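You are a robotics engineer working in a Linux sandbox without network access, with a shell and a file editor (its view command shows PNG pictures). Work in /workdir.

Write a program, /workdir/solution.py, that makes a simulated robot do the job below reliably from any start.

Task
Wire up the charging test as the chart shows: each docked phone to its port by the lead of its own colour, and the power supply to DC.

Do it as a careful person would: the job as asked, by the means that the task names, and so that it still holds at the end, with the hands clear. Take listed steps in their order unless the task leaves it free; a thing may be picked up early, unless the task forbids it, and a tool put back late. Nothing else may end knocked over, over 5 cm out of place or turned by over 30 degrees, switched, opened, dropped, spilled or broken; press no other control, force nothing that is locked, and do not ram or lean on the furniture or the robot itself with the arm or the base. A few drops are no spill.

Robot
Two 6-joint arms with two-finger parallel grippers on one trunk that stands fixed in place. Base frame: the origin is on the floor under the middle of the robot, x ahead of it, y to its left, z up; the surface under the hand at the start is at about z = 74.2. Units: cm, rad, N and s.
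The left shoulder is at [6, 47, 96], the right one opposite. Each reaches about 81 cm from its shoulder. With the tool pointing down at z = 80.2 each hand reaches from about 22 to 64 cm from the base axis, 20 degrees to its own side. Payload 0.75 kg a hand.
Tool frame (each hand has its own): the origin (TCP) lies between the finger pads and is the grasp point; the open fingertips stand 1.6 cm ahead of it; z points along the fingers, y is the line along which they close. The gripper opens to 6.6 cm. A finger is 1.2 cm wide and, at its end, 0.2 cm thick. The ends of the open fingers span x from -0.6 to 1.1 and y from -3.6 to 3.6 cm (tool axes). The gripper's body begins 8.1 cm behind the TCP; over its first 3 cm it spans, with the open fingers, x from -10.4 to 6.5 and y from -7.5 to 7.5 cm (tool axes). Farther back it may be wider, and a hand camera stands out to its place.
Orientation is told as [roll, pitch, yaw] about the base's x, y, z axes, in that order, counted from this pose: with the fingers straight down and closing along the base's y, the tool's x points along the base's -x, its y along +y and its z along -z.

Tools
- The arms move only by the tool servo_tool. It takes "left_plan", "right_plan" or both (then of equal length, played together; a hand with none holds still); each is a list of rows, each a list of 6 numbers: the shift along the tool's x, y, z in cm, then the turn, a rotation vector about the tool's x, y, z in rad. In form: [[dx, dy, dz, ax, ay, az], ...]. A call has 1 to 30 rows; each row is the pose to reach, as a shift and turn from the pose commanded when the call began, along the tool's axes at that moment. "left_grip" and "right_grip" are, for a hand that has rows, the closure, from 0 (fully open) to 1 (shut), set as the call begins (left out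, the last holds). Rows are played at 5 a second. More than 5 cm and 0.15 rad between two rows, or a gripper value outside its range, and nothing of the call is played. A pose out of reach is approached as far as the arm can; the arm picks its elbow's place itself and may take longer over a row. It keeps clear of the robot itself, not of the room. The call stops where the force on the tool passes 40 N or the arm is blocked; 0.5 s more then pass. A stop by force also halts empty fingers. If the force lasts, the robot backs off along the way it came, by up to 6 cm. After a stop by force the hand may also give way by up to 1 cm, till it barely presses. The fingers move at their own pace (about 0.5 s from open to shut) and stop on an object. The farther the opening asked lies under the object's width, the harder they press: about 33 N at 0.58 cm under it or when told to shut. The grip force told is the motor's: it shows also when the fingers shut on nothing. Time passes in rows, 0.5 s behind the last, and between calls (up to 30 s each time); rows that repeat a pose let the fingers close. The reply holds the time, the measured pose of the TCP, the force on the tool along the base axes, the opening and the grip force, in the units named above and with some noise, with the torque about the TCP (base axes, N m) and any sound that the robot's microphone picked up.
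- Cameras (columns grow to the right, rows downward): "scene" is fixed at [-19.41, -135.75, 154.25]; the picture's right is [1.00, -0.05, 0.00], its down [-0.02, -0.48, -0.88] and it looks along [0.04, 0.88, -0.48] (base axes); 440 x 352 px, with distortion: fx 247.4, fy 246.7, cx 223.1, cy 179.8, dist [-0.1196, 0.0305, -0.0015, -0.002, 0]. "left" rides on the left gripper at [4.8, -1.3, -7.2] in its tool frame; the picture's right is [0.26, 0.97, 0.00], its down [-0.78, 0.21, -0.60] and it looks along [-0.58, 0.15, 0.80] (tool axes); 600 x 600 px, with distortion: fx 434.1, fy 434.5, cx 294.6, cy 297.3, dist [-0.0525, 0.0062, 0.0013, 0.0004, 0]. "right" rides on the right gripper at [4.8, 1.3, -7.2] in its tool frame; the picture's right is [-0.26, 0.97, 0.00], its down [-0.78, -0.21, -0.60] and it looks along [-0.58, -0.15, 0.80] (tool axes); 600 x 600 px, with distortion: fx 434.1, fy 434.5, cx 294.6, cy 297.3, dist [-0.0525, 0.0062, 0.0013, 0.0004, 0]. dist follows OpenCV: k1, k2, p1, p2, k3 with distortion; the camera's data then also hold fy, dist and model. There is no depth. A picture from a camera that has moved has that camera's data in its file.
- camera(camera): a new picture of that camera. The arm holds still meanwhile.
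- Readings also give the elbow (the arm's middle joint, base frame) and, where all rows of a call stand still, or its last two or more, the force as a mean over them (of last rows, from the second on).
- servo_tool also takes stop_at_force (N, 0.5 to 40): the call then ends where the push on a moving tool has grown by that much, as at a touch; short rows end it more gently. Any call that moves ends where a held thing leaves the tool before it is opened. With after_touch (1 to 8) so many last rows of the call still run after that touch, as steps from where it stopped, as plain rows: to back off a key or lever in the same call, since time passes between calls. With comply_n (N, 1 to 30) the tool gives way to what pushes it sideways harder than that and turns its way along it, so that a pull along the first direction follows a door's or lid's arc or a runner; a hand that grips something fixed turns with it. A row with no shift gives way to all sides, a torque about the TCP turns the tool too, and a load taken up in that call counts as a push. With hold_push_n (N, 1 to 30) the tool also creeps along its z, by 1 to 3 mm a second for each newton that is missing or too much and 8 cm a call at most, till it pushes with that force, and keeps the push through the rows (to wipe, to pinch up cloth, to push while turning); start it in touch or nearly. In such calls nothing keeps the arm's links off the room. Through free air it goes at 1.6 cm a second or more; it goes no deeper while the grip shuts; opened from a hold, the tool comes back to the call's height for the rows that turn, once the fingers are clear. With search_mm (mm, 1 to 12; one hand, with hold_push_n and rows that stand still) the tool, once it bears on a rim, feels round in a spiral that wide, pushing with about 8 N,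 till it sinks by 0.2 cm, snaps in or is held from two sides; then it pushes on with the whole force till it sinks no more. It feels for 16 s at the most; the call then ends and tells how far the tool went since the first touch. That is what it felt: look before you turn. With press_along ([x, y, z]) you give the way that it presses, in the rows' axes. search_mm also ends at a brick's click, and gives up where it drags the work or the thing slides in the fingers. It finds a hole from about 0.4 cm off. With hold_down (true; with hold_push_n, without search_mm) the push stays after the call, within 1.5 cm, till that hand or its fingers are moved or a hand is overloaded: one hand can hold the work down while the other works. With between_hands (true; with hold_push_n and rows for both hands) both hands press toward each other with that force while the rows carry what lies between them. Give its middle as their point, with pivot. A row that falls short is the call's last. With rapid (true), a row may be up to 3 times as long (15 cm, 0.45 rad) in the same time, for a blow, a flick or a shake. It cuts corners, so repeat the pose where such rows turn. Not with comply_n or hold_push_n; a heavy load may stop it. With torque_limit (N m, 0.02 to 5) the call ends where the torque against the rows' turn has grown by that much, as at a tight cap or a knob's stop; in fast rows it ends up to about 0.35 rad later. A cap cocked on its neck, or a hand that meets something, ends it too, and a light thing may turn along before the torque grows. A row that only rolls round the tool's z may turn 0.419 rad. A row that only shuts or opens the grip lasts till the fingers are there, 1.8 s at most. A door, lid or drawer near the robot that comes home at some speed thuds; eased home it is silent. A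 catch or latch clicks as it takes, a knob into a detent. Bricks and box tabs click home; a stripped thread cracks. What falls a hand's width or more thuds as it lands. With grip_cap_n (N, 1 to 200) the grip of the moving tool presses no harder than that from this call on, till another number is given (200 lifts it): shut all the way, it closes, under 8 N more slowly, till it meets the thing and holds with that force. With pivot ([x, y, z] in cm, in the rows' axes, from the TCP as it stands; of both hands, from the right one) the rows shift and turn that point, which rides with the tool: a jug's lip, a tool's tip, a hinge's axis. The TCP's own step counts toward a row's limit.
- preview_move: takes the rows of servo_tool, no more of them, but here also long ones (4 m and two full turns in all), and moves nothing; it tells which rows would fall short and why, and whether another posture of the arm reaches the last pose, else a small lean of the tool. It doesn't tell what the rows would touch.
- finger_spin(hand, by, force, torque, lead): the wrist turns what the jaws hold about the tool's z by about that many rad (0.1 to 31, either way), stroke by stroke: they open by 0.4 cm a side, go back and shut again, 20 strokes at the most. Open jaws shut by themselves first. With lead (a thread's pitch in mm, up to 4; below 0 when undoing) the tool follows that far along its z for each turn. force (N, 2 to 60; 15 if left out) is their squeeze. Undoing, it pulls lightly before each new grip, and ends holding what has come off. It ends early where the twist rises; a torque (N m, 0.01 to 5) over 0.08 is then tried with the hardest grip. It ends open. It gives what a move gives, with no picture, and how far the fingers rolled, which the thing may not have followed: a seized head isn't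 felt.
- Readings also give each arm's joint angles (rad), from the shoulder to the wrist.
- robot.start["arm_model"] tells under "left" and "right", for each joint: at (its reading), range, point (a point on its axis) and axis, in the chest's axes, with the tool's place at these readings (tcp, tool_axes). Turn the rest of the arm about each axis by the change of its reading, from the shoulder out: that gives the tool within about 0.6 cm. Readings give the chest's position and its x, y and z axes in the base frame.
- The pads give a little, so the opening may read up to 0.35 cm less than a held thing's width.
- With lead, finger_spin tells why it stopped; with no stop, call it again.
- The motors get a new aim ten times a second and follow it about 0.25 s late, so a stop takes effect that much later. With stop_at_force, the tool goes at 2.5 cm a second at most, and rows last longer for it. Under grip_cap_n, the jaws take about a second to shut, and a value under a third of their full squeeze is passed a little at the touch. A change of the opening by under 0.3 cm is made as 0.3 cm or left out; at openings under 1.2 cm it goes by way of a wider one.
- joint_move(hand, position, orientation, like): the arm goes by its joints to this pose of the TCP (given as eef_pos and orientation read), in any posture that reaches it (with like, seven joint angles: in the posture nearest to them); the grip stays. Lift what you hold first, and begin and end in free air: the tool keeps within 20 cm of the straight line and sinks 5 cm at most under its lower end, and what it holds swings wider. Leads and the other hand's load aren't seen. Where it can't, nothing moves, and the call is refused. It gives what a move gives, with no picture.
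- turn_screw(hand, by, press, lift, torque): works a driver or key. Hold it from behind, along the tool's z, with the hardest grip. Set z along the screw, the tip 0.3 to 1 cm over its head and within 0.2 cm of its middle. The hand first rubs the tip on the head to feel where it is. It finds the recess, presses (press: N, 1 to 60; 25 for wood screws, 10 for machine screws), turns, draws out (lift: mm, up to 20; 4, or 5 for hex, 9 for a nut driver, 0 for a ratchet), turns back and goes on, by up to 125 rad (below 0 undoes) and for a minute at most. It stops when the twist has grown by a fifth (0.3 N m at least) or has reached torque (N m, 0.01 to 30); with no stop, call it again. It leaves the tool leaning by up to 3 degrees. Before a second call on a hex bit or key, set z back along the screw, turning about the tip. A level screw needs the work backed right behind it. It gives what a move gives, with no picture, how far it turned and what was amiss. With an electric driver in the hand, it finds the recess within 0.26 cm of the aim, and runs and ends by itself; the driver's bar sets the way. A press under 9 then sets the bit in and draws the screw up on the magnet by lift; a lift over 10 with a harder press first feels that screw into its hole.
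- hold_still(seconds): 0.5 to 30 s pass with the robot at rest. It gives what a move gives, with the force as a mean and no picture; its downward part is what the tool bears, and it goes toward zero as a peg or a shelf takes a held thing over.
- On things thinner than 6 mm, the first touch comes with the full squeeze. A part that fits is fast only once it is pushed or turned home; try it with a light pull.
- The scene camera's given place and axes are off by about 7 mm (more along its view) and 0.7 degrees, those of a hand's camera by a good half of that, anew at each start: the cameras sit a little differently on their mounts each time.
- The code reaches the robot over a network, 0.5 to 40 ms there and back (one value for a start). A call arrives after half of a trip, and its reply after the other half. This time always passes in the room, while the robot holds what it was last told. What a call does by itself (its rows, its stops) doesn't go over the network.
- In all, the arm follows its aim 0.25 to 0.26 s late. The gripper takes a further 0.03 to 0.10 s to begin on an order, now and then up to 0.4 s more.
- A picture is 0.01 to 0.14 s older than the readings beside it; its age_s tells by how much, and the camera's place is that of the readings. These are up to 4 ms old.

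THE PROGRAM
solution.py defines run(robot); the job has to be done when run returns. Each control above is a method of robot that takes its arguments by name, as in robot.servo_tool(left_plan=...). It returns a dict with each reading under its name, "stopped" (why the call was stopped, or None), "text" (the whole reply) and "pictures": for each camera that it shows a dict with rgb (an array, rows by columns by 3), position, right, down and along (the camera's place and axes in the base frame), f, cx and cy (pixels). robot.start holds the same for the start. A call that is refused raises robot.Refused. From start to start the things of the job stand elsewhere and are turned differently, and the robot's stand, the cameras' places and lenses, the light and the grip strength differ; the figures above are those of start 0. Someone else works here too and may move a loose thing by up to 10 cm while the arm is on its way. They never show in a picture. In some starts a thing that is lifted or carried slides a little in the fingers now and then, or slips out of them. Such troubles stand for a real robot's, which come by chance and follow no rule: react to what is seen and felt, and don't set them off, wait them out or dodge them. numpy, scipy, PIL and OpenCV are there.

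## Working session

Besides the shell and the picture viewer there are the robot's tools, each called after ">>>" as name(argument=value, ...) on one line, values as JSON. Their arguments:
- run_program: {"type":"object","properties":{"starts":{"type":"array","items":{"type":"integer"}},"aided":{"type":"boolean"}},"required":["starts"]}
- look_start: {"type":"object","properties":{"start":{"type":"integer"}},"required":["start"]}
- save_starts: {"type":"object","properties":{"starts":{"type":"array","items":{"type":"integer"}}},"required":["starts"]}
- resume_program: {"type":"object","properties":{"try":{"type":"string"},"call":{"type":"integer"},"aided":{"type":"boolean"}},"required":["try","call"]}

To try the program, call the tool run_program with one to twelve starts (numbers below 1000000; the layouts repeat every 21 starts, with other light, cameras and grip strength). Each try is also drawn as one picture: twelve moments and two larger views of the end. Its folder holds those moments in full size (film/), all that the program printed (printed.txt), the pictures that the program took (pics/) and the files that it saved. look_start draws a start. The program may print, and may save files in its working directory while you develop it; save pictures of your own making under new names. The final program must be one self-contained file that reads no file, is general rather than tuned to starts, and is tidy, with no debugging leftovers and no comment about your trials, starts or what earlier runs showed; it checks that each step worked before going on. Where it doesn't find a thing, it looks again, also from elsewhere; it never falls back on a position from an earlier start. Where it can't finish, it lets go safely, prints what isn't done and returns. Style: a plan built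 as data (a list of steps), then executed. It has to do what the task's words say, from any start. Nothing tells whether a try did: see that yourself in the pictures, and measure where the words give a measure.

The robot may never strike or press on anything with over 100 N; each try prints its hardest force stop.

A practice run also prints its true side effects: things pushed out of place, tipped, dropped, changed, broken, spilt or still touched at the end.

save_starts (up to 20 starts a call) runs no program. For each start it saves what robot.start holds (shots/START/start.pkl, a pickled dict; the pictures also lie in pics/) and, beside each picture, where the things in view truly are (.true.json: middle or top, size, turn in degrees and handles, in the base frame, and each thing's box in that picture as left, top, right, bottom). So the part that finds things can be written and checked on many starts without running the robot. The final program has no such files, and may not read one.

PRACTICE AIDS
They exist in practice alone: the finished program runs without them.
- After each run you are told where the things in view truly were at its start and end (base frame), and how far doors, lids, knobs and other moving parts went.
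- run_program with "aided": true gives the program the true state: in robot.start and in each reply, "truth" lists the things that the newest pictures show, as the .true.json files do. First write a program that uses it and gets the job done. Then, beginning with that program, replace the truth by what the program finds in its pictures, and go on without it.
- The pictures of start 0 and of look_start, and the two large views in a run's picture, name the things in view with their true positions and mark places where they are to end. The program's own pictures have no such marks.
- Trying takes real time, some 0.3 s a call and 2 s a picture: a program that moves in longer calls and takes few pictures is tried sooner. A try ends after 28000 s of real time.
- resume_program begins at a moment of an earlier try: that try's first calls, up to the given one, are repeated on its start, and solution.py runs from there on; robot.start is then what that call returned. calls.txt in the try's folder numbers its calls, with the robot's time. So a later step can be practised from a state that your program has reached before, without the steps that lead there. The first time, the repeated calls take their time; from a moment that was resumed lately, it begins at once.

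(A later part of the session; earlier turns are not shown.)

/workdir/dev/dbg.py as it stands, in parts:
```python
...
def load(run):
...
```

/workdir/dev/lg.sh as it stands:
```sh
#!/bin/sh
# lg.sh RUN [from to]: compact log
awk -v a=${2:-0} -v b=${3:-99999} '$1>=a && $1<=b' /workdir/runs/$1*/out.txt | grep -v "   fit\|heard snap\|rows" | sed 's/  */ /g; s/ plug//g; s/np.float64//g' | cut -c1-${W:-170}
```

>>> run_program(starts=[10,11,12,13,14,15,16,17])

```text
start 10: the program ran to its end; ended at 550 s after 439 calls; force stops 0; side effects: none; picture: runs/030_start10/film.png
truly, at the start (base frame, cm): red lead middle [36.2, 1.0, 74.8]; red slim plug middle [48.1, 2.1, 74.6], turned -107.0 degrees; red wide plug middle [45.5, -6.5, 74.6], turned -107.0 degrees; green lead middle [39.8, 22.5, 74.4]; green slim plug middle [50.5, 19.7, 74.6], turned -117.0 degrees; green wide plug middle [46.5, 11.7, 74.6], turned -117.0 degrees; yellow lead middle [30.8, 6.8, 74.4]; yellow slim plug middle [40.1, 14.2, 74.6], turned -74.0 degrees; yellow wide plug middle [42.7, 5.6, 74.6], turned -74.0 degrees; blue lead middle [27.1, -10.1, 74.3]; blue slim plug middle [38.9, -11.7, 74.6], turned -120.0 degrees; blue wide plug middle [34.4, -19.6, 74.6], turned -120.0 degrees; black lead middle [24.4, -26.0, 74.3]; black round plug middle [36.4, -26.9, 74.7], turned -116.0 degrees; black round plug middle [32.4, -34.9, 74.7], turned -116.0 degrees; docked phone middle [63.0, 17.6, 77.6], turned -98.0 degrees
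truly, at the end (base frame, cm): red lead middle [43.3, 9.9, 76.0]; red slim plug middle [55.0, 18.7, 77.6], turned -98.0 degrees; red wide plug middle [52.1, -1.0, 77.4], turned -98.0 degrees; green lead middle [42.4, 4.0, 75.7]; green slim plug middle [53.7, 9.9, 77.6], turned -97.0 degrees; green wide plug middle [51.1, -7.9, 77.4], turned -100.0 degrees; yellow lead middle [41.6, -5.6, 75.9]; yellow wide plug middle [52.7, 2.4, 77.4], turned 82.0 degrees; blue lead middle [40.9, -14.6, 77.1]; blue wide plug middle [51.6, -4.6, 77.4], turned -96.0 degrees; black lead middle [39.8, -23.1, 75.8]; black round plug middle [46.7, -37.6, 77.4], turned -98.0 degrees; short parts rest middle [49.9, 45.8, 74.8], turned -98.0 degrees; phone battery middle [53.0, 42.7, 75.7], turned -98.0 degrees; freshly glued phone middle [38.5, -65.2, 76.1], turned -98.0 degrees; docked phone middle [56.1, -28.9, 77.6], turned -99.0 degrees

start 11: the program ran to its end; ended at 531 s after 433 calls; force stops 1, the hardest at 40 N; side effects: none; picture: runs/030_start11/film.png
truly, at the start (base frame, cm): red lead middle [31.3, 12.2, 74.4]; red slim plug middle [43.1, 11.7, 74.6], turned -114.0 degrees; red wide plug middle [39.5, 3.5, 74.6], turned -114.0 degrees; green lead middle [24.3, 30.1, 73.9]; green slim plug middle [35.0, 35.2, 74.6], turned -87.0 degrees; green wide plug middle [35.6, 26.3, 74.7], turned -87.0 degrees; yellow lead middle [32.4, 27.6, 74.4]; yellow slim plug middle [44.2, 26.4, 74.6], turned -118.0 degrees; yellow wide plug middle [40.0, 18.4, 74.6], turned -118.0 degrees; blue lead middle [28.9, -0.9, 74.4]; blue slim plug middle [40.7, -1.1, 74.6], turned -113.0 degrees; blue wide plug middle [37.3, -9.4, 74.6], turned -113.0 degrees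; black lead middle [26.3, -20.8, 74.4]; black round plug middle [36.7, -14.9, 74.7], turned -82.0 degrees; black round plug middle [37.9, -23.8, 74.7], turned -82.0 degrees; docked phone middle [60.0, 29.7, 77.6], turned -95.0 degrees
truly, at the end (base frame, cm): red lead middle [41.3, 18.6, 76.5]; red slim plug middle [51.9, 30.3, 77.6], turned -93.0 degrees; red wide plug middle [50.3, 10.4, 77.4], turned -94.0 degrees; green lead middle [40.6, 10.4, 76.5]; green slim plug middle [51.1, 21.3, 77.6], turned -90.0 degrees; green wide plug middle [49.7, 3.4, 77.4], turned -92.0 degrees; yellow lead middle [41.8, 5.9, 76.6]; yellow wide plug middle [50.6, 13.9, 77.4], turned -94.0 degrees; blue lead middle [42.2, -4.9, 76.3]; blue wide plug middle [50.0, 6.8, 77.4], turned -92.0 degrees; black lead middle [39.4, -12.3, 75.9]; black round plug middle [49.4, -0.1, 77.4], turned -93.0 degrees; speaker cover middle [40.2, 53.0, 75.6], turned -95.0 degrees; freshly glued phone middle [40.9, -54.6, 76.1], turned -95.0 degrees; vibration motor middle [40.6, 57.3, 75.7], turned -5.0 degrees; phone battery middle [48.3, 54.1, 75.7], turned -95.0 degrees

start 12: the program ran to its end; ended at 670 s after 503 calls; force stops 0; side effects: none; picture: runs/030_start12/film.png
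truly, at the start (base frame, cm): red lead middle [38.9, -15.5, 74.4]; red slim plug middle [49.5, -10.0, 74.6], turned -84.0 degrees; red wide plug middle [50.4, -18.9, 74.6], turned -84.0 degrees; green lead middle [30.7, 6.5, 73.5]; green slim plug middle [39.9, 13.9, 74.6], turned -73.0 degrees; green wide plug middle [42.5, 5.3, 74.6], turned -73.0 degrees; yellow lead middle [38.0, 7.2, 74.4]; yellow slim plug middle [50.5, 5.6, 74.6], turned -127.0 degrees; yellow wide plug middle [45.2, -1.7, 74.6], turned -127.0 degrees; blue lead middle [35.9, -27.3, 74.4]; blue slim plug middle [46.8, -22.7, 74.6], turned -88.0 degrees; blue wide plug middle [47.1, -31.6, 74.6], turned -101.0 degrees; black lead middle [34.0, -39.7, 74.4]; black round plug middle [45.6, -36.3, 74.7], turned -103.0 degrees; black round plug middle [44.3, -45.3, 74.7], turned -96.0 degrees; docked phone middle [59.6, -39.0, 77.6], turned -99.0 degrees
truly, at the end (base frame, cm): red lead middle [47.8, -2.0, 76.0]; red slim plug middle [59.3, 8.6, 77.6], turned -95.0 degrees; green lead middle [46.1, -7.6, 75.7]; green slim plug middle [58.0, -0.1, 77.6], turned -99.0 degrees; blue lead middle [46.9, -25.4, 76.2]; blue slim plug middle [51.7, -37.6, 77.6], turned -101.0 degrees; black lead middle [43.4, -32.5, 75.9]; black round plug middle [50.0, -47.5, 77.5], turned -99.0 degrees; short parts rest middle [54.8, 35.8, 74.8], turned -99.0 degrees; docked phone middle [59.6, -39.0, 77.6], turned -99.0 degrees; phone battery middle [57.8, 32.7, 75.7], turned -99.0 degrees; docked phone middle [61.2, -30.1, 77.6], turned -99.0 degrees; freshly glued phone middle [41.4, -75.0, 76.1], turned -99.0 degrees; stripped phone frame middle [63.9, 57.1, 76.6], turned -99.0 degrees

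start 13: the program ran to its end; ended at 920 s after 713 calls; force stops 0; side effects: none; picture: runs/030_start13/film.png
truly, at the start (base frame, cm): red lead middle [35.9, 4.4, 74.4]; red slim plug middle [47.4, 7.6, 74.6], turned -96.0 degrees; red wide plug middle [46.4, -1.4, 74.6], turned -96.0 degrees; green lead middle [29.1, 21.6, 74.0]; green slim plug middle [39.8, 26.8, 74.6], turned -86.0 degrees; green wide plug middle [40.4, 17.8, 74.6], turned -86.0 degrees; yellow lead middle [25.1, 5.7, 73.8]; yellow slim plug middle [36.8, 3.9, 74.6], turned -122.0 degrees; yellow wide plug middle [32.2, -3.9, 74.6], turned -121.0 degrees; blue lead middle [33.1, -12.8, 74.4]; blue slim plug middle [44.4, -16.3, 74.6], turned -129.0 degrees; blue wide plug middle [38.8, -23.3, 74.6], turned -129.0 degrees; black lead middle [27.3, -38.8, 74.4]; black round plug middle [36.5, -31.0, 74.7], turned -72.0 degrees; black round plug middle [39.3, -39.6, 74.7], turned -72.0 degrees; docked phone middle [55.6, -22.4, 77.6], turned -100.0 degrees
truly, at the end (base frame, cm): red lead middle [42.7, 8.4, 75.6]; red slim plug middle [54.6, 16.4, 77.6], turned -100.0 degrees; red wide plug middle [51.0, -3.3, 77.4], turned -102.0 degrees; green lead middle [41.0, 0.8, 75.7]; green slim plug middle [52.9, 7.5, 77.6], turned -100.0 degrees; green wide plug middle [49.7, -10.1, 77.4], turned -102.0 degrees; yellow lead middle [46.6, -6.1, 75.9]; yellow wide plug middle [51.5, 0.2, 77.4], turned -100.0 degrees; blue lead middle [41.4, -16.8, 76.0]; blue wide plug middle [50.3, -6.8, 77.4], turned -98.0 degrees; black lead middle [38.0, -10.6, 75.6]; short parts rest middle [50.4, 43.6, 74.8], turned -100.0 degrees; phone battery middle [53.3, 40.4, 75.7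], turned -100.0 degrees; freshly glued phone middle [35.2, -67.0, 76.1], turned -100.0 degrees; docked phone middle [54.0, -31.3, 77.6], turned -100.0 degrees; lilac back glass middle [45.0, -68.8, 75.7], turned -100.0 degrees
408 black round plug into port DC: the fingers did not close on it
498 black round plug into port DC: it is nowhere to be seen
526 black round plug into the supply: it is nowhere to be seen
580 black round plug into port DC: it is nowhere to be seen
608 black round plug into the supply: it is nowhere to be seen
664 black round plug into port DC: it is nowhere to be seen
692 black round plug into the supply: it is nowhere to be seen
712 Not done: black round plug into port DC
712 Not done: black round plug into the supply

start 14: the program ran to its end; ended at 600 s after 482 calls; force stops 0; side effects: none; picture: runs/030_start14/film.png
truly, at the start (base frame, cm): red lead middle [35.2, 14.9, 74.5]; red slim plug middle [48.3, 18.9, 74.6], turned -91.0 degrees; green lead middle [35.2, 42.3, 74.4]; green slim plug middle [46.1, 46.9, 74.6], turned -89.0 degrees; green wide plug middle [46.4, 38.0, 74.6], turned -89.0 degrees; yellow lead middle [34.5, 30.3, 74.4]; yellow slim plug middle [45.6, 34.4, 74.6], turned -92.0 degrees; yellow wide plug middle [45.4, 25.4, 74.6], turned -92.0 degrees; blue lead middle [33.2, 4.3, 74.4]; blue wide plug middle [45.1, 3.5, 74.6], turned -72.0 degrees; black lead middle [33.2, -20.1, 74.4]; black round plug middle [41.1, -11.1, 74.7], turned -63.0 degrees; black round plug middle [45.2, -19.2, 74.7], turned -63.0 degrees; docked phone middle [57.7, 38.0, 77.6], turned -86.0 degrees; speaker cover middle [34.8, 58.2, 75.6], turned -86.0 degrees; docked phone middle [58.3, 29.0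, 77.6], turned -86.0 degrees
truly, at the end (base frame, cm): red lead middle [40.0, 28.2, 75.9]; red wide plug middle [50.8, 17.7, 77.4], turned -91.0 degrees; green lead middle [44.5, 15.9, 77.0]; green slim plug middle [50.2, 28.5, 77.6], turned -84.0 degrees; green wide plug middle [51.3, 10.7, 77.5], turned -90.0 degrees; yellow lead middle [45.5, 12.9, 76.7]; yellow wide plug middle [50.8, 21.1, 77.4], turned -86.0 degrees; blue lead middle [45.2, 3.3, 76.3]; blue wide plug middle [51.1, 14.0, 77.4], turned -82.0 degrees; black lead middle [43.5, -6.6, 75.7]; black round plug middle [51.5, 7.1, 77.4], turned -88.0 degrees; freshly glued phone middle [51.0, -48.1, 76.1], turned -86.0 degrees; short parts rest middle [39.0, 62.9, 74.8], turned -86.0 degrees; docked phone middle [57.7, 38.0, 77.6], turned -86.0 degrees; end stop middle [51.2, -58.6, 75.0], turned -86.0 degrees; docked phone middle [58.3, 29.1, 77.6], turned -86.0 degrees

start 15: the program ran to its end; ended at 713 s after 529 calls; force stops 0; side effects: none; picture: runs/030_start15/film.png
truly, at the start (base frame, cm): red lead middle [33.9, 7.2, 74.6]; red slim plug middle [45.7, 8.0, 74.6], turned -110.0 degrees; red wide plug middle [42.9, -0.6, 74.6], turned -109.0 degrees; green lead middle [29.0, 34.8, 74.4]; green slim plug middle [40.9, 34.9, 74.6], turned -111.0 degrees; green wide plug middle [37.6, 26.5, 74.6], turned -111.0 degrees; yellow lead middle [34.9, 15.5, 74.4]; yellow slim plug middle [43.9, 23.3, 74.6], turned -71.0 degrees; yellow wide plug middle [46.9, 14.8, 74.6], turned -71.0 degrees; blue lead middle [37.2, -16.0, 74.5]; blue slim plug middle [46.2, -8.7, 74.6], turned -67.0 degrees; blue wide plug middle [49.7, -17.0, 74.6], turned -67.0 degrees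; black lead middle [30.5, -16.4, 74.1]; black round plug middle [42.5, -15.6, 74.7], turned -108.0 degrees; black round plug middle [39.6, -24.2, 74.7], turned -108.0 degrees; docked phone middle [63.3, -8.9, 77.6], turned -79.0 degrees
truly, at the end (base frame, cm): red lead middle [43.3, 12.1, 76.3]; red wide plug middle [52.1, 7.2, 77.4], turned -79.0 degrees; green lead middle [41.3, 7.2, 75.7]; green slim plug middle [49.8, 18.0, 77.6], turned -80.0 degrees; green wide plug middle [53.3, 0.4, 77.4], turned -80.0 degrees; yellow lead middle [48.7, 3.1, 76.8]; yellow wide plug middle [51.4, 10.7, 77.4], turned 100.0 degrees; blue lead middle [48.0, -9.3, 76.1]; blue wide plug middle [52.6, 3.7, 77.4], turned -75.0 degrees; black lead middle [47.5, -17.6, 75.7]; black round plug middle [54.0, -3.1, 77.4], turned -78.0 degrees; black round plug middle [58.9, -29.1, 77.4], turned -79.0 degrees; short parts rest middle [34.5, 50.7, 74.8], turned -79.0 degrees; docked phone middle [56.2, 28.4, 77.6], turned -79.0 degrees; stripped phone frame middle [35.7, 73.9, 76.6], turned -79.0 degrees; freshly glued phone middle [60.3, -57.9, 76.1], turned -79.0 degrees
217 yellow wide plug into port 1: it is held fast
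341 green wide plug into port 4: the fingers did not close on it
352 green wide plug into port 4: the fingers did not close on it

start 16: the program ran to its end; ended at 1194 s after 852 calls; force stops 0; side effects: none; picture: runs/030_start16/film.png
truly, at the start (base frame, cm): red lead middle [34.6, -12.9, 74.4]; red slim plug middle [42.7, -4.3, 74.6], turned -66.0 degrees; red wide plug middle [46.6, -12.4, 74.6], turned -65.0 degrees; green lead middle [25.9, 25.1, 74.3]; green slim plug middle [37.7, 24.5, 74.6], turned -115.0 degrees; green wide plug middle [34.0, 16.3, 74.6], turned -115.0 degrees; yellow lead middle [32.6, 21.5, 74.8]; yellow slim plug middle [44.2, 24.4, 74.6], turned -99.0 degrees; yellow wide plug middle [42.9, 15.5, 74.6], turned -99.0 degrees; blue lead middle [35.7, -14.4, 74.5]; blue slim plug middle [45.8, -8.0, 74.6], turned -79.0 degrees; blue wide plug middle [47.4, -16.8, 74.6], turned -79.0 degrees; black lead middle [26.7, -22.2, 74.2]; black round plug middle [36.8, -15.3, 74.8], turned -75.0 degrees; black round plug middle [38.2, -24.2, 74.7], turned -78.0 degrees; docked phone middle [58.8, -12.4, 77.6], turned -87.0 degrees
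truly, at the end (base frame, cm): red lead middle [43.0, 11.0, 77.1]; red slim plug middle [48.5, 24.8, 77.6], turned -80.0 degrees; red wide plug middle [49.8, 5.1, 77.4], turned -88.0 degrees; green lead middle [42.2, 2.4, 76.8]; green slim plug middle [49.1, 15.9, 77.6], turned -84.0 degrees; green wide plug middle [50.1, -2.0, 77.4], turned -82.0 degrees; yellow lead middle [41.8, -1.7, 76.9]; yellow wide plug middle [49.6, 8.6, 77.3], turned -87.0 degrees; blue lead middle [44.9, -6.5, 76.8]; blue wide plug middle [50.0, 1.6, 77.4], turned -86.0 degrees; speaker cover middle [33.8, 45.8, 75.6], turned -87.0 degrees; phone battery middle [41.7, 48.1, 75.7], turned -87.0 degrees; short parts rest middle [38.1, 50.5, 74.8], turned -87.0 degrees; freshly glued phone middle [49.4, -60.6, 76.1], turned -87.0 degrees; docked phone middle [56.6, 25.5, 77.6], turned -87.0 degrees; stripped phone frame middle [42.3, 73.3, 76.6], turned -87.0 degrees
547 yellow slim plug into the yellow phone: the fingers did not close on it
600 yellow slim plug into the yellow phone: the fingers did not close on it
721 black round plug into the supply: the fingers did not close on it
749 black round plug into the supply: it is nowhere to be seen
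792 black round plug into the supply: it is nowhere to be seen
835 black round plug into the supply: it is nowhere to be seen
851 Not done: black round plug into the supply

start 17: the program ran to its end; ended at 556 s after 428 calls; force stops 0; side effects: none; picture: runs/030_start17/film.png
truly, at the start (base frame, cm): red lead middle [30.2, -5.5, 74.4]; red slim plug middle [39.9, 1.3, 74.6], turned -77.0 degrees; red wide plug middle [42.0, -7.5, 74.6], turned -77.0 degrees; green lead middle [30.4, 22.3, 74.4]; green slim plug middle [38.5, 31.0, 74.6], turned -65.0 degrees; green wide plug middle [42.4, 22.8, 74.6], turned -65.0 degrees; yellow lead middle [34.5, 1.6, 74.4]; yellow slim plug middle [45.7, 5.7, 74.6], turned -92.0 degrees; yellow wide plug middle [45.5, -3.3, 74.6], turned -92.0 degrees; blue lead middle [24.8, -10.7, 74.1]; blue slim plug middle [35.8, -5.9, 74.6], turned -89.0 degrees; blue wide plug middle [36.0, -14.9, 74.6], turned -89.0 degrees; black lead middle [30.2, -28.7, 74.4]; black round plug middle [42.2, -27.8, 74.7], turned -107.0 degrees; black round plug middle [39.5, -36.4, 74.7], turned -107.0 degrees; docked phone middle [56.9, 12.6, 77.6], turned -85.0 degrees
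truly, at the end (base frame, cm): red lead middle [38.8, 9.5, 75.6]; red slim plug middle [47.9, 20.7, 77.6], turned -78.0 degrees; red wide plug middle [49.9, 1.0, 77.4], turned -87.0 degrees; green lead middle [39.2, 2.4, 75.8]; green slim plug middle [48.8, 11.9, 77.6], turned -85.0 degrees; green wide plug middle [50.6, -6.0, 77.4], turned -85.0 degrees; yellow lead middle [40.7, -5.9, 76.0]; yellow wide plug middle [49.5, 4.3, 77.4], turned 100.0 degrees; blue lead middle [44.9, -12.7, 76.7]; blue wide plug middle [50.2, -2.6, 77.4], turned -82.0 degrees; black lead middle [43.1, -23.5, 75.7]; black round plug middle [53.4, -35.9, 77.4], turned -84.0 degrees; short parts rest middle [36.5, 45.9, 74.8], turned -85.0 degrees; stripped phone frame middle [39.9, 68.8, 76.6], turned -85.0 degrees; freshly glued phone middle [52.0, -64.7, 76.1], turned -85.0 degrees; docked phone middle [56.0, 21.6, 77.6], turned -85.0 degrees
```

```bash
cd /workdir && sh dev/sm.sh 030
```

```text
## 030_start10 438 calls
18 blu.slim: [r30 -13,-9,-21] P12
52 red.wide: [l36 -7,-3,-9] P15
88 yel.slim: [l30 drag4 -15,17,25]>-14,-5,-37 [r30 -14,-5,-48] P15
144 gre.wide: [l22 g -9,15,-18]>-10,-5,-63 [r22 -10,-5,-62] P19
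199 gre.slim: [l30 -6,23,52] P15
234 red.slim: [l30 s-0.2 -6,6,3] P21
273 yel.wide: [l30 -11,7,42] P15
307 blu.wide: [r30 -16,-18,-5] P15 ?gre.w0.41@347
352 bla.roun: [r30 -13,-24,-17] P21
390 bla.roun: [r30 -15,-32,-63] P17
final blus0.14 redw0.05 yels0.04 grew0.08 gres0.01 reds0.04 yelw0.08 bluw0.10 blar0.05
## 030_start11 432 calls
18 yel.wide: [l22 -12,11,-23] P15
53 red.slim: [l22 -8,4,-19] P15
87 gre.slim: [l17 -19,27,8] STOP@96 P15
122 red.wide: [l30 -11,-4,-58] P15
158 blu.wide: [l30 -13,-17,-18] P15
193 gre.wide: [l30 s0.2 drag4 -17,18,25] P15
231 blu.slim: [r17 -10,-8,-44] P17
271 yel.slim: [l12 -9,19,-6]>-12,-8,-68 [r3 -12,-7,-79] P17
339 bla.roun: [r30 -13,-23,12] P17+3
378 bla.roun: [r30 -10,-31,-49] P21
final yelw0.05 reds0.06 gres0.09 redw0.03 bluw0.11 grew0.13 blus0.06 yels0.05 blar0.02
## 030_start12 502 calls
20 yel.wide: [l30 -14,11,-28]>-18,6,-53 [r30 -18,6,-52] P15
72 red.slim: [r30 -8,3,15]>-18,23,75 [l30 -18,23,78] P15
124 red.wide: [r30 -6,-5,-46] P15
158 blu.wide: [r30 -7,-18,-1] P15
192 blu.slim: [r30 -9,-9,-39] P15
226 gre.wide: [r10 cord-5 drag3 -17,17,26]>-18,11,17 [r30 -12,12,10] P15
276 yel.slim: [l30 -10,19,5]>-10,8,-33 [r17 -10,8,-34] P15
328 gre.slim: [l22 -21,24,92]>-18,9,-11 [l30 -18,9,26]>-18,26,60 [l30 -18,26,80]>-10,7,-21 [l41 s-0.2 -10,7,-20] P17
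420 bla.roun: [r30 drag4 -8,-23,-3] P15
457 bla.roun: [r22 -7,-32,-43] P15
final yelw0.14 reds0.16 redw0.17 bluw0.12 blus0.02 grew0.07 yels0.07 gres0.08 blar0.05
## 030_start13 712 calls
18 blu.wide: [r30 -10,-18,-29] P25+9
57 blu.slim: [r30 -5,-10,-39] P15
91 yel.slim: [l30 -16,8,-21]>-14,-2,-43 [r30 -14,-2,-44] P15
145 red.wide: [r30 -6,4,4] P15
180 gre.wide: [l30 -16,22,14]>-13,-5,-54 [r30 -13,-5,-55] P17
234 red.slim: [l30 -7,13,4] P15
270 yel.wide: [l30 -19,-2,-47] P19
308 gre.slim: [l30 -17,29,99] P17
354 bla.roun: [r17 -11,-27,28] STOP@388 pFAIL ?bla.r2.25@395 [r22 drag3 -3,-7,20] !!408:the fingers did not close on it [r30 s0.9 -6,-34,-48] a! P15 !!498:it is nowhere to be seen
498 bla.roun: !!526:it is nowhere to be seen ?yel.w0.23@531
544 bla.roun: !!580:it is nowhere to be seen
580 bla.roun: !!608:it is nowhere to be seen ?yel.w0.22@613
628 bla.roun: !!664:it is nowhere to be seen
664 bla.roun: !!692:it is nowhere to be seen !!712:black round plug into port DC !!712:black round plug into the supply
final bluw0.10 blus0.07 yels0.06 redw0.07 grew0.07 reds0.06 yelw0.19 gres0.04 blar2.25
## 030_start14 481 calls
18 red.slim: [l30 -4,5,-5] P15
54 red.wide: [l30 g -9,-4,-31] P12
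87 blu.wide: [l30 -8,-10,14] P15
121 yel.slim: [l10 cord-2 -6,21,-6]>-12,18,-23 [l3 -10,17,-29]>-9,-11,-68 [l36 -9,-11,-70] P15
184 blu.slim: [l30 s-0.2 drag5 -10,-1,-2]>-16,-14,-45 [r12 -15,-15,-74] P12
239 yel.wide: [l30 -6,10,57] P17
276 gre.slim: [l12 -4,33,-3] P15
310 gre.wide: [l0 cord-2 drag7 -5,24,13]>-12,28,27 [l30 -11,29,64] P15
371 bla.roun: [r22 -13,-25,22]>-13,-7,60 [l22 drag4 -13,-7,57] P19
427 bla.roun: [r30 -9,-32,-49] P17
final reds0.15 redw0.19 bluw0.16 yels0.15 blus0.14 yelw0.03 gres0.04 grew0.16 blar0.04
## 030_start15 528 calls
18 blu.wide: [r22 -8,-20,12]>-13,-30,-35 [r41 -13,-30,-35] P21+2 ?blu.w0.27@71
74 blu.slim: [r30 -10,-10,-47] P17
112 yel.slim: [l30 -6,21,8]>-15,-6,-75 [r17 -15,-6,-85] P15
164 red.slim: [l30 -7,4,35] P17
202 yel.wide: [l30 drag4 -3,10,20] !!217:it is held fast [l30 s0.2 -4,10,12] P21-2
256 red.wide: [l30 -10,-4,-9] P17-3
297 gre.wide: [l3 g -12,25,-32]>-18,-6,-75 [r22 -18,-5,-84]>-9,-20,-71 [r36 -9,-20,-81] !!341:the fingers did not close on it [r36 -9,-20,-81] !!352:the fingers did not close on it [r36 s0.2 -9,-20,-81] P15
386 gre.slim: [l30 -9,20,70] P12 ?gre.w0.26@433
438 bla.roun: [r30 -15,-17,-28] P15
474 bla.roun: [r30 -19,-25,-56] P21 ?gre.w0.27@521
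final bluw0.19 blus0.01 yels0.14 reds0.06 yelw0.06 redw0.04 grew0.13 gres0.06 blar0.00
## 030_start16 851 calls
18 yel.wide: [l30 -8,14,-12] P15
53 gre.slim: [l0 cord-4 drag9 -12,24,-26]>-19,31,-21 [l0 cord-2 -15,30,-17]>-12,29,-14 [l17 -10,28,-19] P15
122 red.wide: [r22 -5,-14,21]>-9,1,63 [r30 -9,1,59]>-13,1,74 [l17 -13,1,74] P15
191 red.slim: [l30 -9,-5,-0] P15
228 blu.wide: [r30 g -7,-13,-69] P15
263 blu.slim: [r3 -5,-4,-77] P15
298 gre.wide: [l36 -16,17,-11] P12
333 yel.slim: [l30 -15,26,99]>-11,-10,-75 [r30 g -12,-7,-64]>-9,-12,-58 [r30 g -9,-8,-58]>-10,-15,-80 [r30 -9,-11,-65]>-9,-17,-65 [r30 -10,-12,-69]>-9,-18,-80 [r30 g -10,-13,-68]>-8,-19,-60 [r30 -10,-13,-75]>-9,-19,-82 [r30 -10,-12,-74]>-8,-19,-62 [r30 -11,-13,-77]>-9,-19,-82 [r30 s0.2 -10,-13,-75]>-9,-18,-62
494 yel.slim: [r30 -11,-13,-76]>-9,-19,-82 [r30 -10,-13,-71]>-8,-19,-62 [r30 -10,-13,-71]>-9,-19,-81 [r30 -10,-13,-71] !!547:the fingers did not close on it [r30 s0.2 -10,-13,-73]>-9,-18,-82 [r30 -10,-13,-71]>-8,-19,-62 [r30 -10,-12,-72]>-9,-19,-81 [r30 -10,-14,-70] !!600:the fingers did not close on it [r30 s0.2 -10,-13,-74] P15 ?red.s0.24@638
645 bla.roun: [r30 -14,-13,-98] P15
680 bla.roun: [r3 s0.9 g -8,-6,-92] !!721:the fingers did not close on it !!749:it is nowhere to be seen ?red.s0.24@752
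765 bla.roun: !!792:it is nowhere to be seen ?red.s0.25@794
807 bla.roun: !!835:it is nowhere to be seen ?red.s0.24@838 !!851:black round plug into the supply
final yelw0.07 gres0.13 redw0.05 reds0.24 bluw0.05 blus0.16 grew0.20 yels0.09 blar0.12
## 030_start17 427 calls
18 blu.slim: [r30 -16,-2,-4] P15
52 red.slim: [l30 -11,5,8] P12
87 yel.slim: [l30 -5,9,-25]>-10,-8,-70 [r30 g -10,-8,-76] P21
143 yel.wide: [l36 -6,-3,-20] P12
177 red.wide: [r30 -11,-3,-54] P17 ?red.w0.59@213
216 blu.wide: [r17 -16,-12,43] P15
251 gre.wide: [l30 -7,26,19]>-11,1,-64 [r22 g -11,1,-65] P15
304 gre.slim: [l30 -10,30,78] P12
347 bla.roun: [r30 -12,-24,-22] P15
381 bla.roun: [r22 -15,-32,-61] P15 ?yel.w0.23@422
final blus0.05 reds0.18 yels0.11 yelw0.23 redw0.05 bluw0.09 grew0.05 gres0.07 blar0.05
```

```bash
cd /workdir/dev && W=330 sh lg.sh 030_start13 354 475 | grep -v " seat"; python3 show.py 030_start13 5 380 356-472
```

```text
 354 == STEP black round into port DC
 356 seen black round -10.6 -26.6 28 (0.92) black round -6.3 -34.6 28 (0.85) black round 1.0 -28.7 176 (0.41)
 356 pick right tilt 17 spot [0.6 0. ] gap 0.7 drag 0.0 [-10.55 -26.64 0.5 -1.16 0.39 27.54]
 364 gripped 1.09 [-0.09 0.43 0.05 -1.76 1.7 0.5 ]
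 379 approach True [ 0.03 -0.03 0.05] slack 9.2
 388 STOP stopped in row 4 (right hand): the arm was blocked; the commanded pose is now the measured one
 389 push False 4:0.07,0.03,0.00 8:0.18,0.05,-0.01 12:0.33,0.07,-0.01 15:0.36,0.08,0.00 17:0.41,0.09,-0.00 19:0.44,0.10,0.00 21:0.52,0.12,-0.00 21:0.53,0.12,-0.01 23+1:0.75,0.02,-0.00 23+1:0.74,0.03,0.01
 395 SEAT? black round [-2.02 0.02 0.98] 0.66
 397 SEAT? black round [-0.79 0.45 -0.28] 0.26
 399 SEAT? black round [-1.7 -0.27 -0. ] 0.38
 399 pick right tilt 22 spot [0.6 0. ] gap 0.7 drag 3.0 [ -3.38 -6.98 4.12 5.49 -38.77 20.18]
 408 !! black round into port DC: the fingers did not close on it
 410 seen black round -6.1 -33.6 -48 (0.89)
 410 pick right tilt 30 spot [0.9 0. ] gap 0.7 drag 0.0 [ -6.12 -33.56 0.58 -4.06 1.09 -48.36]
 418 gripped 1.09 [-0.03 0.02 0.11 -3.74 1.05 0.16]
 433 approach False [-0.04 -0.2 -0.05] slack 10.9
 449 approach True [ 0.08 -0.01 0.03] slack 10.5
 454 push True 4:0.24,-0.01,0.02 8:0.35,0.01,0.02 12:0.48,0.04,0.02 15:0.80,0.01,0.04 15:0.84,-0.01,0.01
 458 SEAT? black round [-0.47 -0.1 0.26] 0.4
 460 SEAT? black round [-0.69 0.21 0.2 ] 0.32
 462 SEAT? black round [-0.74 -0.42 0.28] 0.31
 464 seen black round -2.6 -6.8 -14 (0.38) black round -0.1 -13.6 85 (0.30)
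[356, 358, 360, 365, 367, 370, 395, 397, 399, 401, 403, 410, 412, 414, 419, 421, 424, 436, 439, 458, 460, 462, 464, 467, 470, 472]
```

```bash
cd /workdir/dev && RAW=1 CROP=150,250,500,600 python3 show.py 030_start13 5 380 370 395 397 399 401 403 424 458 460 464; python3 - <<'E'
import pickle,numpy as np
log=pickle.load(open('/workdir/runs/030_start13/log.pkl','rb'))
for i in list(range(378,394))+list(range(449,457)):
    n,k,o=log[i]
    if n=='servo_tool': print(i,len(k['right_plan']),np.round(k['right_plan'][-1],2).tolist(),o.get('right_eef_pos'),o.get('right_orientation'),o.get('right_ft_force'),o['right_width'],o.get('heard'),(o.get('stopped') or '')[:20])
E
```

```text
[370, 395, 397, 399, 401, 403, 424, 458, 460, 464]
378 1 [-0.2, -0.03, 0.07, 0.0, 0.0, 0.0] [48.19, -13.13, 78.91] [-0.092, -0.403, -0.124] [-3.8, -3.5, 0.2] 1.09 None 
379 1 [-0.19, -0.02, 0.1, 0.0, 0.0, 0.0] [48.33, -13.15, 78.91] [-0.098, -0.4, -0.124] [-4.4, -4.5, 1.4] 1.09 None 
380 2 [-1.09, -0.74, 0.3, 0.01, -0.01, 0.01] [48.37, -13.12, 78.86] [-0.094, -0.398, -0.121] [-3.3, 0.7, -3.7] 1.09 None 
381 2 [-1.12, -0.76, 0.32, 0.01, -0.01, 0.01] [48.48, -13.12, 78.84] [-0.098, -0.401, -0.113] [-8.2, -0.1, -2.5] 1.09 None 
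382 2 [-1.18, -0.78, 0.36, 0.01, -0.01, 0.01] [48.62, -13.13, 78.84] [-0.094, -0.403, -0.115] [-11.5, 1.8, -3.8] 1.09 None 
383 5 [-0.94, -0.6, 0.3, 0.01, -0.01, 0.01] [48.65, -13.14, 78.85] [-0.098, -0.403, -0.105] [-13.6, 3.8, -4.9] 1.09 None 
384 5 [-0.56, -0.4, 0.18, 0.0, -0.0, 0.01] [48.71, -13.13, 78.85] [-0.101, -0.403, -0.107] [-16.2, 1.7, -2.5] 1.09 None 
385 5 [-0.58, -0.4, 0.19, 0.0, -0.01, 0.01] [48.73, -13.13, 78.85] [-0.101, -0.405, -0.103] [-17.9, 4.3, -3.4] 1.09 None 
386 5 [-0.55, -0.41, 0.18, 0.0, -0.0, 0.01] [48.82, -13.12, 78.85] [-0.105, -0.405, -0.103] [-23.0, 1.6, -2.0] 1.09 None 
387 5 [-0.08, -0.01, 0.04, 0.0, -0.0, -0.0] [48.83, -13.12, 78.85] [-0.106, -0.403, -0.103] [-24.1, 1.3, -1.1] 1.09 None 
388 5 [-0.42, -0.15, 0.04, -0.0, -0.01, 0.0] [49.02, -13.24, 78.84] [-0.101, -0.409, -0.11] [1.0, 0.2, 0.5] 1.09 None stopped in row 4 (ri
389 3 [-0.15, -0.05, 0.25, -0.0, 0.0, 0.0] [49.02, -13.23, 78.85] [-0.101, -0.409, -0.11] [-0.1, -0.3, 1.6] 1.09 None 
390 4 [2.71, 0.08, -1.19, -0.0, -0.0, -0.0] [48.61, -13.29, 78.83] [-0.072, -0.436, -0.108] [22.6, 12.9, -6.9] 1.12 None 
391 3 [-2.18, -0.15, 0.81, -0.02, -0.03, -0.0] [48.23, -13.38, 78.86] [-0.082, -0.426, -0.105] [-2.1, -1.9, 0.3] 1.09 None 
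392 4 [0.0, 0.0, 0.0, 0.0, 0.0, 0.0] [48.34, -13.27, 79.01] [-0.079, -0.429, -0.107] [-1.6, -1.8, 0.3] 1.88 None 
393 7 [-1.96, -0.58, -8.14, 0.01, 0.0, 0.01] [46.63, -13.32, 85.97] [-0.103, -0.415, -0.105] [0.7, 0.4, -2.2] 1.88 None 
449 1 [-0.17, -0.02, 0.14, 0.0, 0.0, 0.0] [48.48, -12.9, 79.09] [-0.084, -0.536, -0.108] [-4.8, -4.9, 1.6] 1.09 None 
450 2 [-1.01, -0.75, 0.41, 0.01, -0.01, 0.01] [48.63, -12.95, 79.08] [-0.087, -0.532, -0.099] [-6.8, -2.1, 2.1] 1.09 None 
451 2 [-1.13, -0.77, 0.5, 0.01, -0.01, 0.01] [48.74, -12.94, 79.08] [-0.084, -0.534, -0.103] [-9.3, 0.4, -0.4] 1.09 None 
452 2 [-1.09, -0.78, 0.48, 0.01, -0.01, 0.01] [48.87, -12.95, 79.08] [-0.09, -0.534, -0.092] [-13.4, -1.3, -2.8] 1.09 None 
453 5 [-0.85, -0.6, 0.4, 0.01, -0.01, 0.01] [49.17, -13.03, 79.09] [-0.089, -0.536, -0.094] [-13.2, 1.3, -2.9] 1.09 snap 
454 5 [3.7, 2.79, -2.0, -0.04, 0.03, -0.06] [49.21, -13.07, 79.06] [-0.092, -0.534, -0.087] [1.1, 0.0, 2.6] 1.09 None 
455 4 [0.0, 0.0, 0.0, 0.0, 0.0, 0.0] [49.1, -12.94, 79.08] [-0.089, -0.536, -0.091] [1.2, 1.6, -0.9] 1.88 None 
456 7 [-2.51, -0.54, -7.85, 0.01, -0.0, 0.01] [47.32, -12.65, 86.33] [-0.103, -0.534, -0.094] [4.7, 4.0, -2.6] 1.88 None 
```

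View /workdir/dev/z.png

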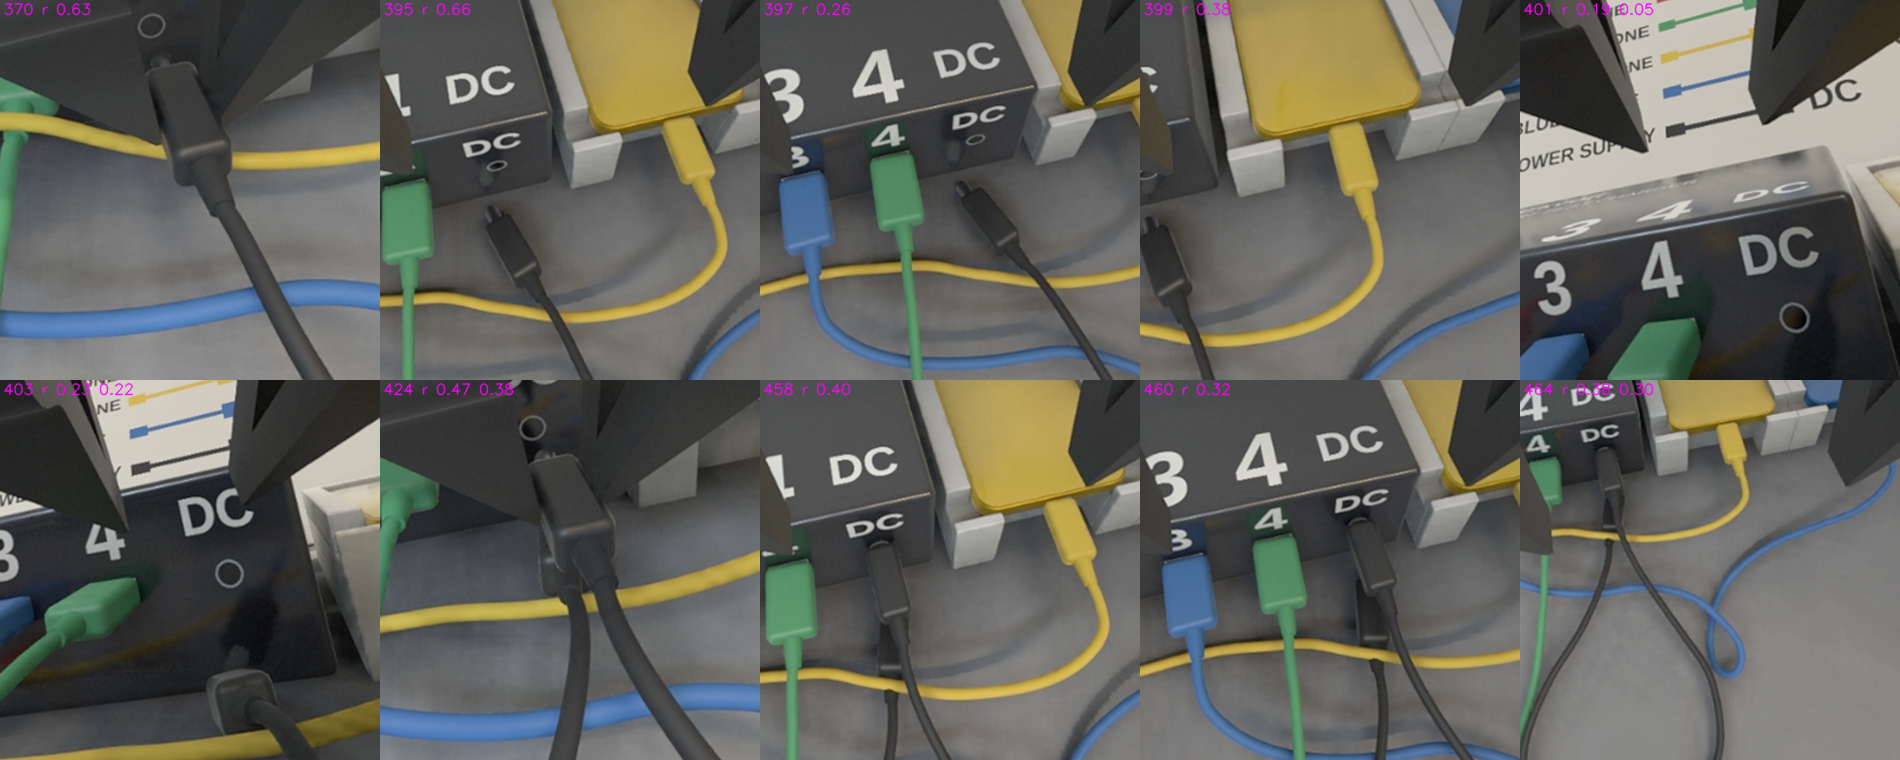

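```bash
cd /workdir/dev && W=200 sh lg.sh 030_start16 333 395 | grep -v " seat"; W=200 sh lg.sh 030_start16 0 18 | grep black;  W=200 sh lg.sh 030_start16 645 725 | grep -v " seat"; python3 show.py 030_start16 5 380 335-337 351-357 368-372 385 647 682-690
```

```text
 333 == STEP yellow slim into the yellow phone
 337 seen yellow slim -15.1 25.5 98 (0.80)
 339 seen yellow slim -15.2 25.5 99 (0.94)
 341 pick left tilt 30 spot [0.6 0. ] gap 0.7 drag 0.0 [-15.15 25.5 0.49 0.59 0.51 99.12]
 349 gripped 1.18 [-0.01 0.06 0.03 2.31 -0.1 -0.33]
 349 lower [-11.05 -9.81 1.9 ] [ 0. -30. -75.01] 1.18
 356 seen yellow slim -11.5 -6.5 -64 (0.81)
 356 pick right tilt 30 spot [0.6 0. ] gap 0.35 drag 0.0 [-11.52 -6.53 1.17 1.03 15.05 -63.99]
 364 gripped 0.67 [-0.16 0.12 0.5 1.32 0.34 0.33]
 364 lower [ -8.82 -11.69 2.07] [-13.17 -29.34 -57.82] 0.67
 370 seen yellow slim -9.3 -8.3 -58 (0.81)
 370 pick right tilt 30 spot [0.6 0. ] gap 0.35 drag 0.0 [ -9.33 -8.31 0.8 83.95 2.41 -58. ]
 378 gripped 0.67 [-0.34 0.32 0.48 94.2 3.71 0.25]
 378 lower [ -9.62 -15.05 2.18] [ 26.02 -27.42 -79.57] 0.67
 384 seen yellow slim -9.4 -10.5 -65 (0.81)
 384 pick right tilt 30 spot [0.6 0. ] gap 0.7 drag 0.0 [ -9.4 -10.55 0.75 85.06 1.69 -64.73]
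 392 gripped 0.67 [-0.09 0.13 0.18 93.33 6.16 -0.47]
 392 lower [ -8.78 -16.71 2.07] [-13.17 -29.34 -64.69] 0.67
 0 seen black round -15.4 -16.3 13 (0.93) black round -14.5 -25.2 9 (0.81)
 12 seen black round -14.6 -25.1 9 (0.92)
 14 seen black round -15.4 -16.3 14 (0.88) black round -14.5 -25.2 9 (0.76)
 645 == STEP black round into port DC
 647 seen black round -13.7 -12.8 -98 (0.74) black round 1.6 -29.7 150 (0.62)
 647 pick right tilt 30 spot [0.6 0. ] gap 0.7 drag 0.0 [-13.74 -12.85 0.56 -3.52 -0.29 -98.08]
 655 gripped 1.09 [-0.11 -0.15 0.17 -0.87 2.43 0.35]
 670 approach True [ 0.06 -0.05 -0.01] slack 7.4
 676 push True 4:0.08,-0.04,-0.03 8:0.28,-0.03,-0.02 12:0.53,-0.03,-0.01 15:0.79,-0.02,0.02 15:1.01,-0.03,0.01 15:1.01,-0.02,-0.02
 680 == STEP black round into the supply
 682 seen black round 1.4 -28.9 170 (0.32)
 684 seen black round 1.4 -29.0 174 (0.48)
 688 seen black round 1.3 -28.4 -161 (0.39) black round -1.7 -40.5 -2 (0.35) black round -16.2 -40.4 -4 (0.34) black round -11.5 -40.4 -5 (0.32)
 690 seen black round -7.5 -40.6 -1 (0.36) black round -1.5 -40.5 3 (0.34) black round 1.9 -40.6 2 (0.30)
 694 seen black round -7.9 -5.9 -93 (0.33)
 703 seen black round -8.4 45.9 -92 (0.30)
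 705 seen black round -3.5 48.0 90 (0.35) black round -4.3 44.2 -0 (0.32)
 707 seen black round -14.9 54.5 179 (0.50) black round -8.5 45.0 -90 (0.38) black round -8.5 47.9 90 (0.36)
 710 seen black round -7.9 -6.0 -92 (0.35)
 712 pick right tilt 3 spot [0.9 0. ] gap 0.35 drag 0.0 [ -7.94 -5.97 0.5 -0.46 0.71 -91.75]
 721 !! black round into the supply: the fingers did not close on it
 723 seen black round -9.2 -40.4 178 (0.35) black round -1.8 -40.4 -5 (0.32)
[335, 337, 356, 370, 372, 647, 682, 684, 686, 688, 690]
```

```bash
cd /workdir/dev && RAW=1 CROP=0,150,600,600 python3 show.py 030_start16 4 470 14 341 356 384 494-496 602 647 694 710 | cut -c1-200
```

```text
[14, 341, 356, 384, 494, 496, 602, 647, 694, 710]
```

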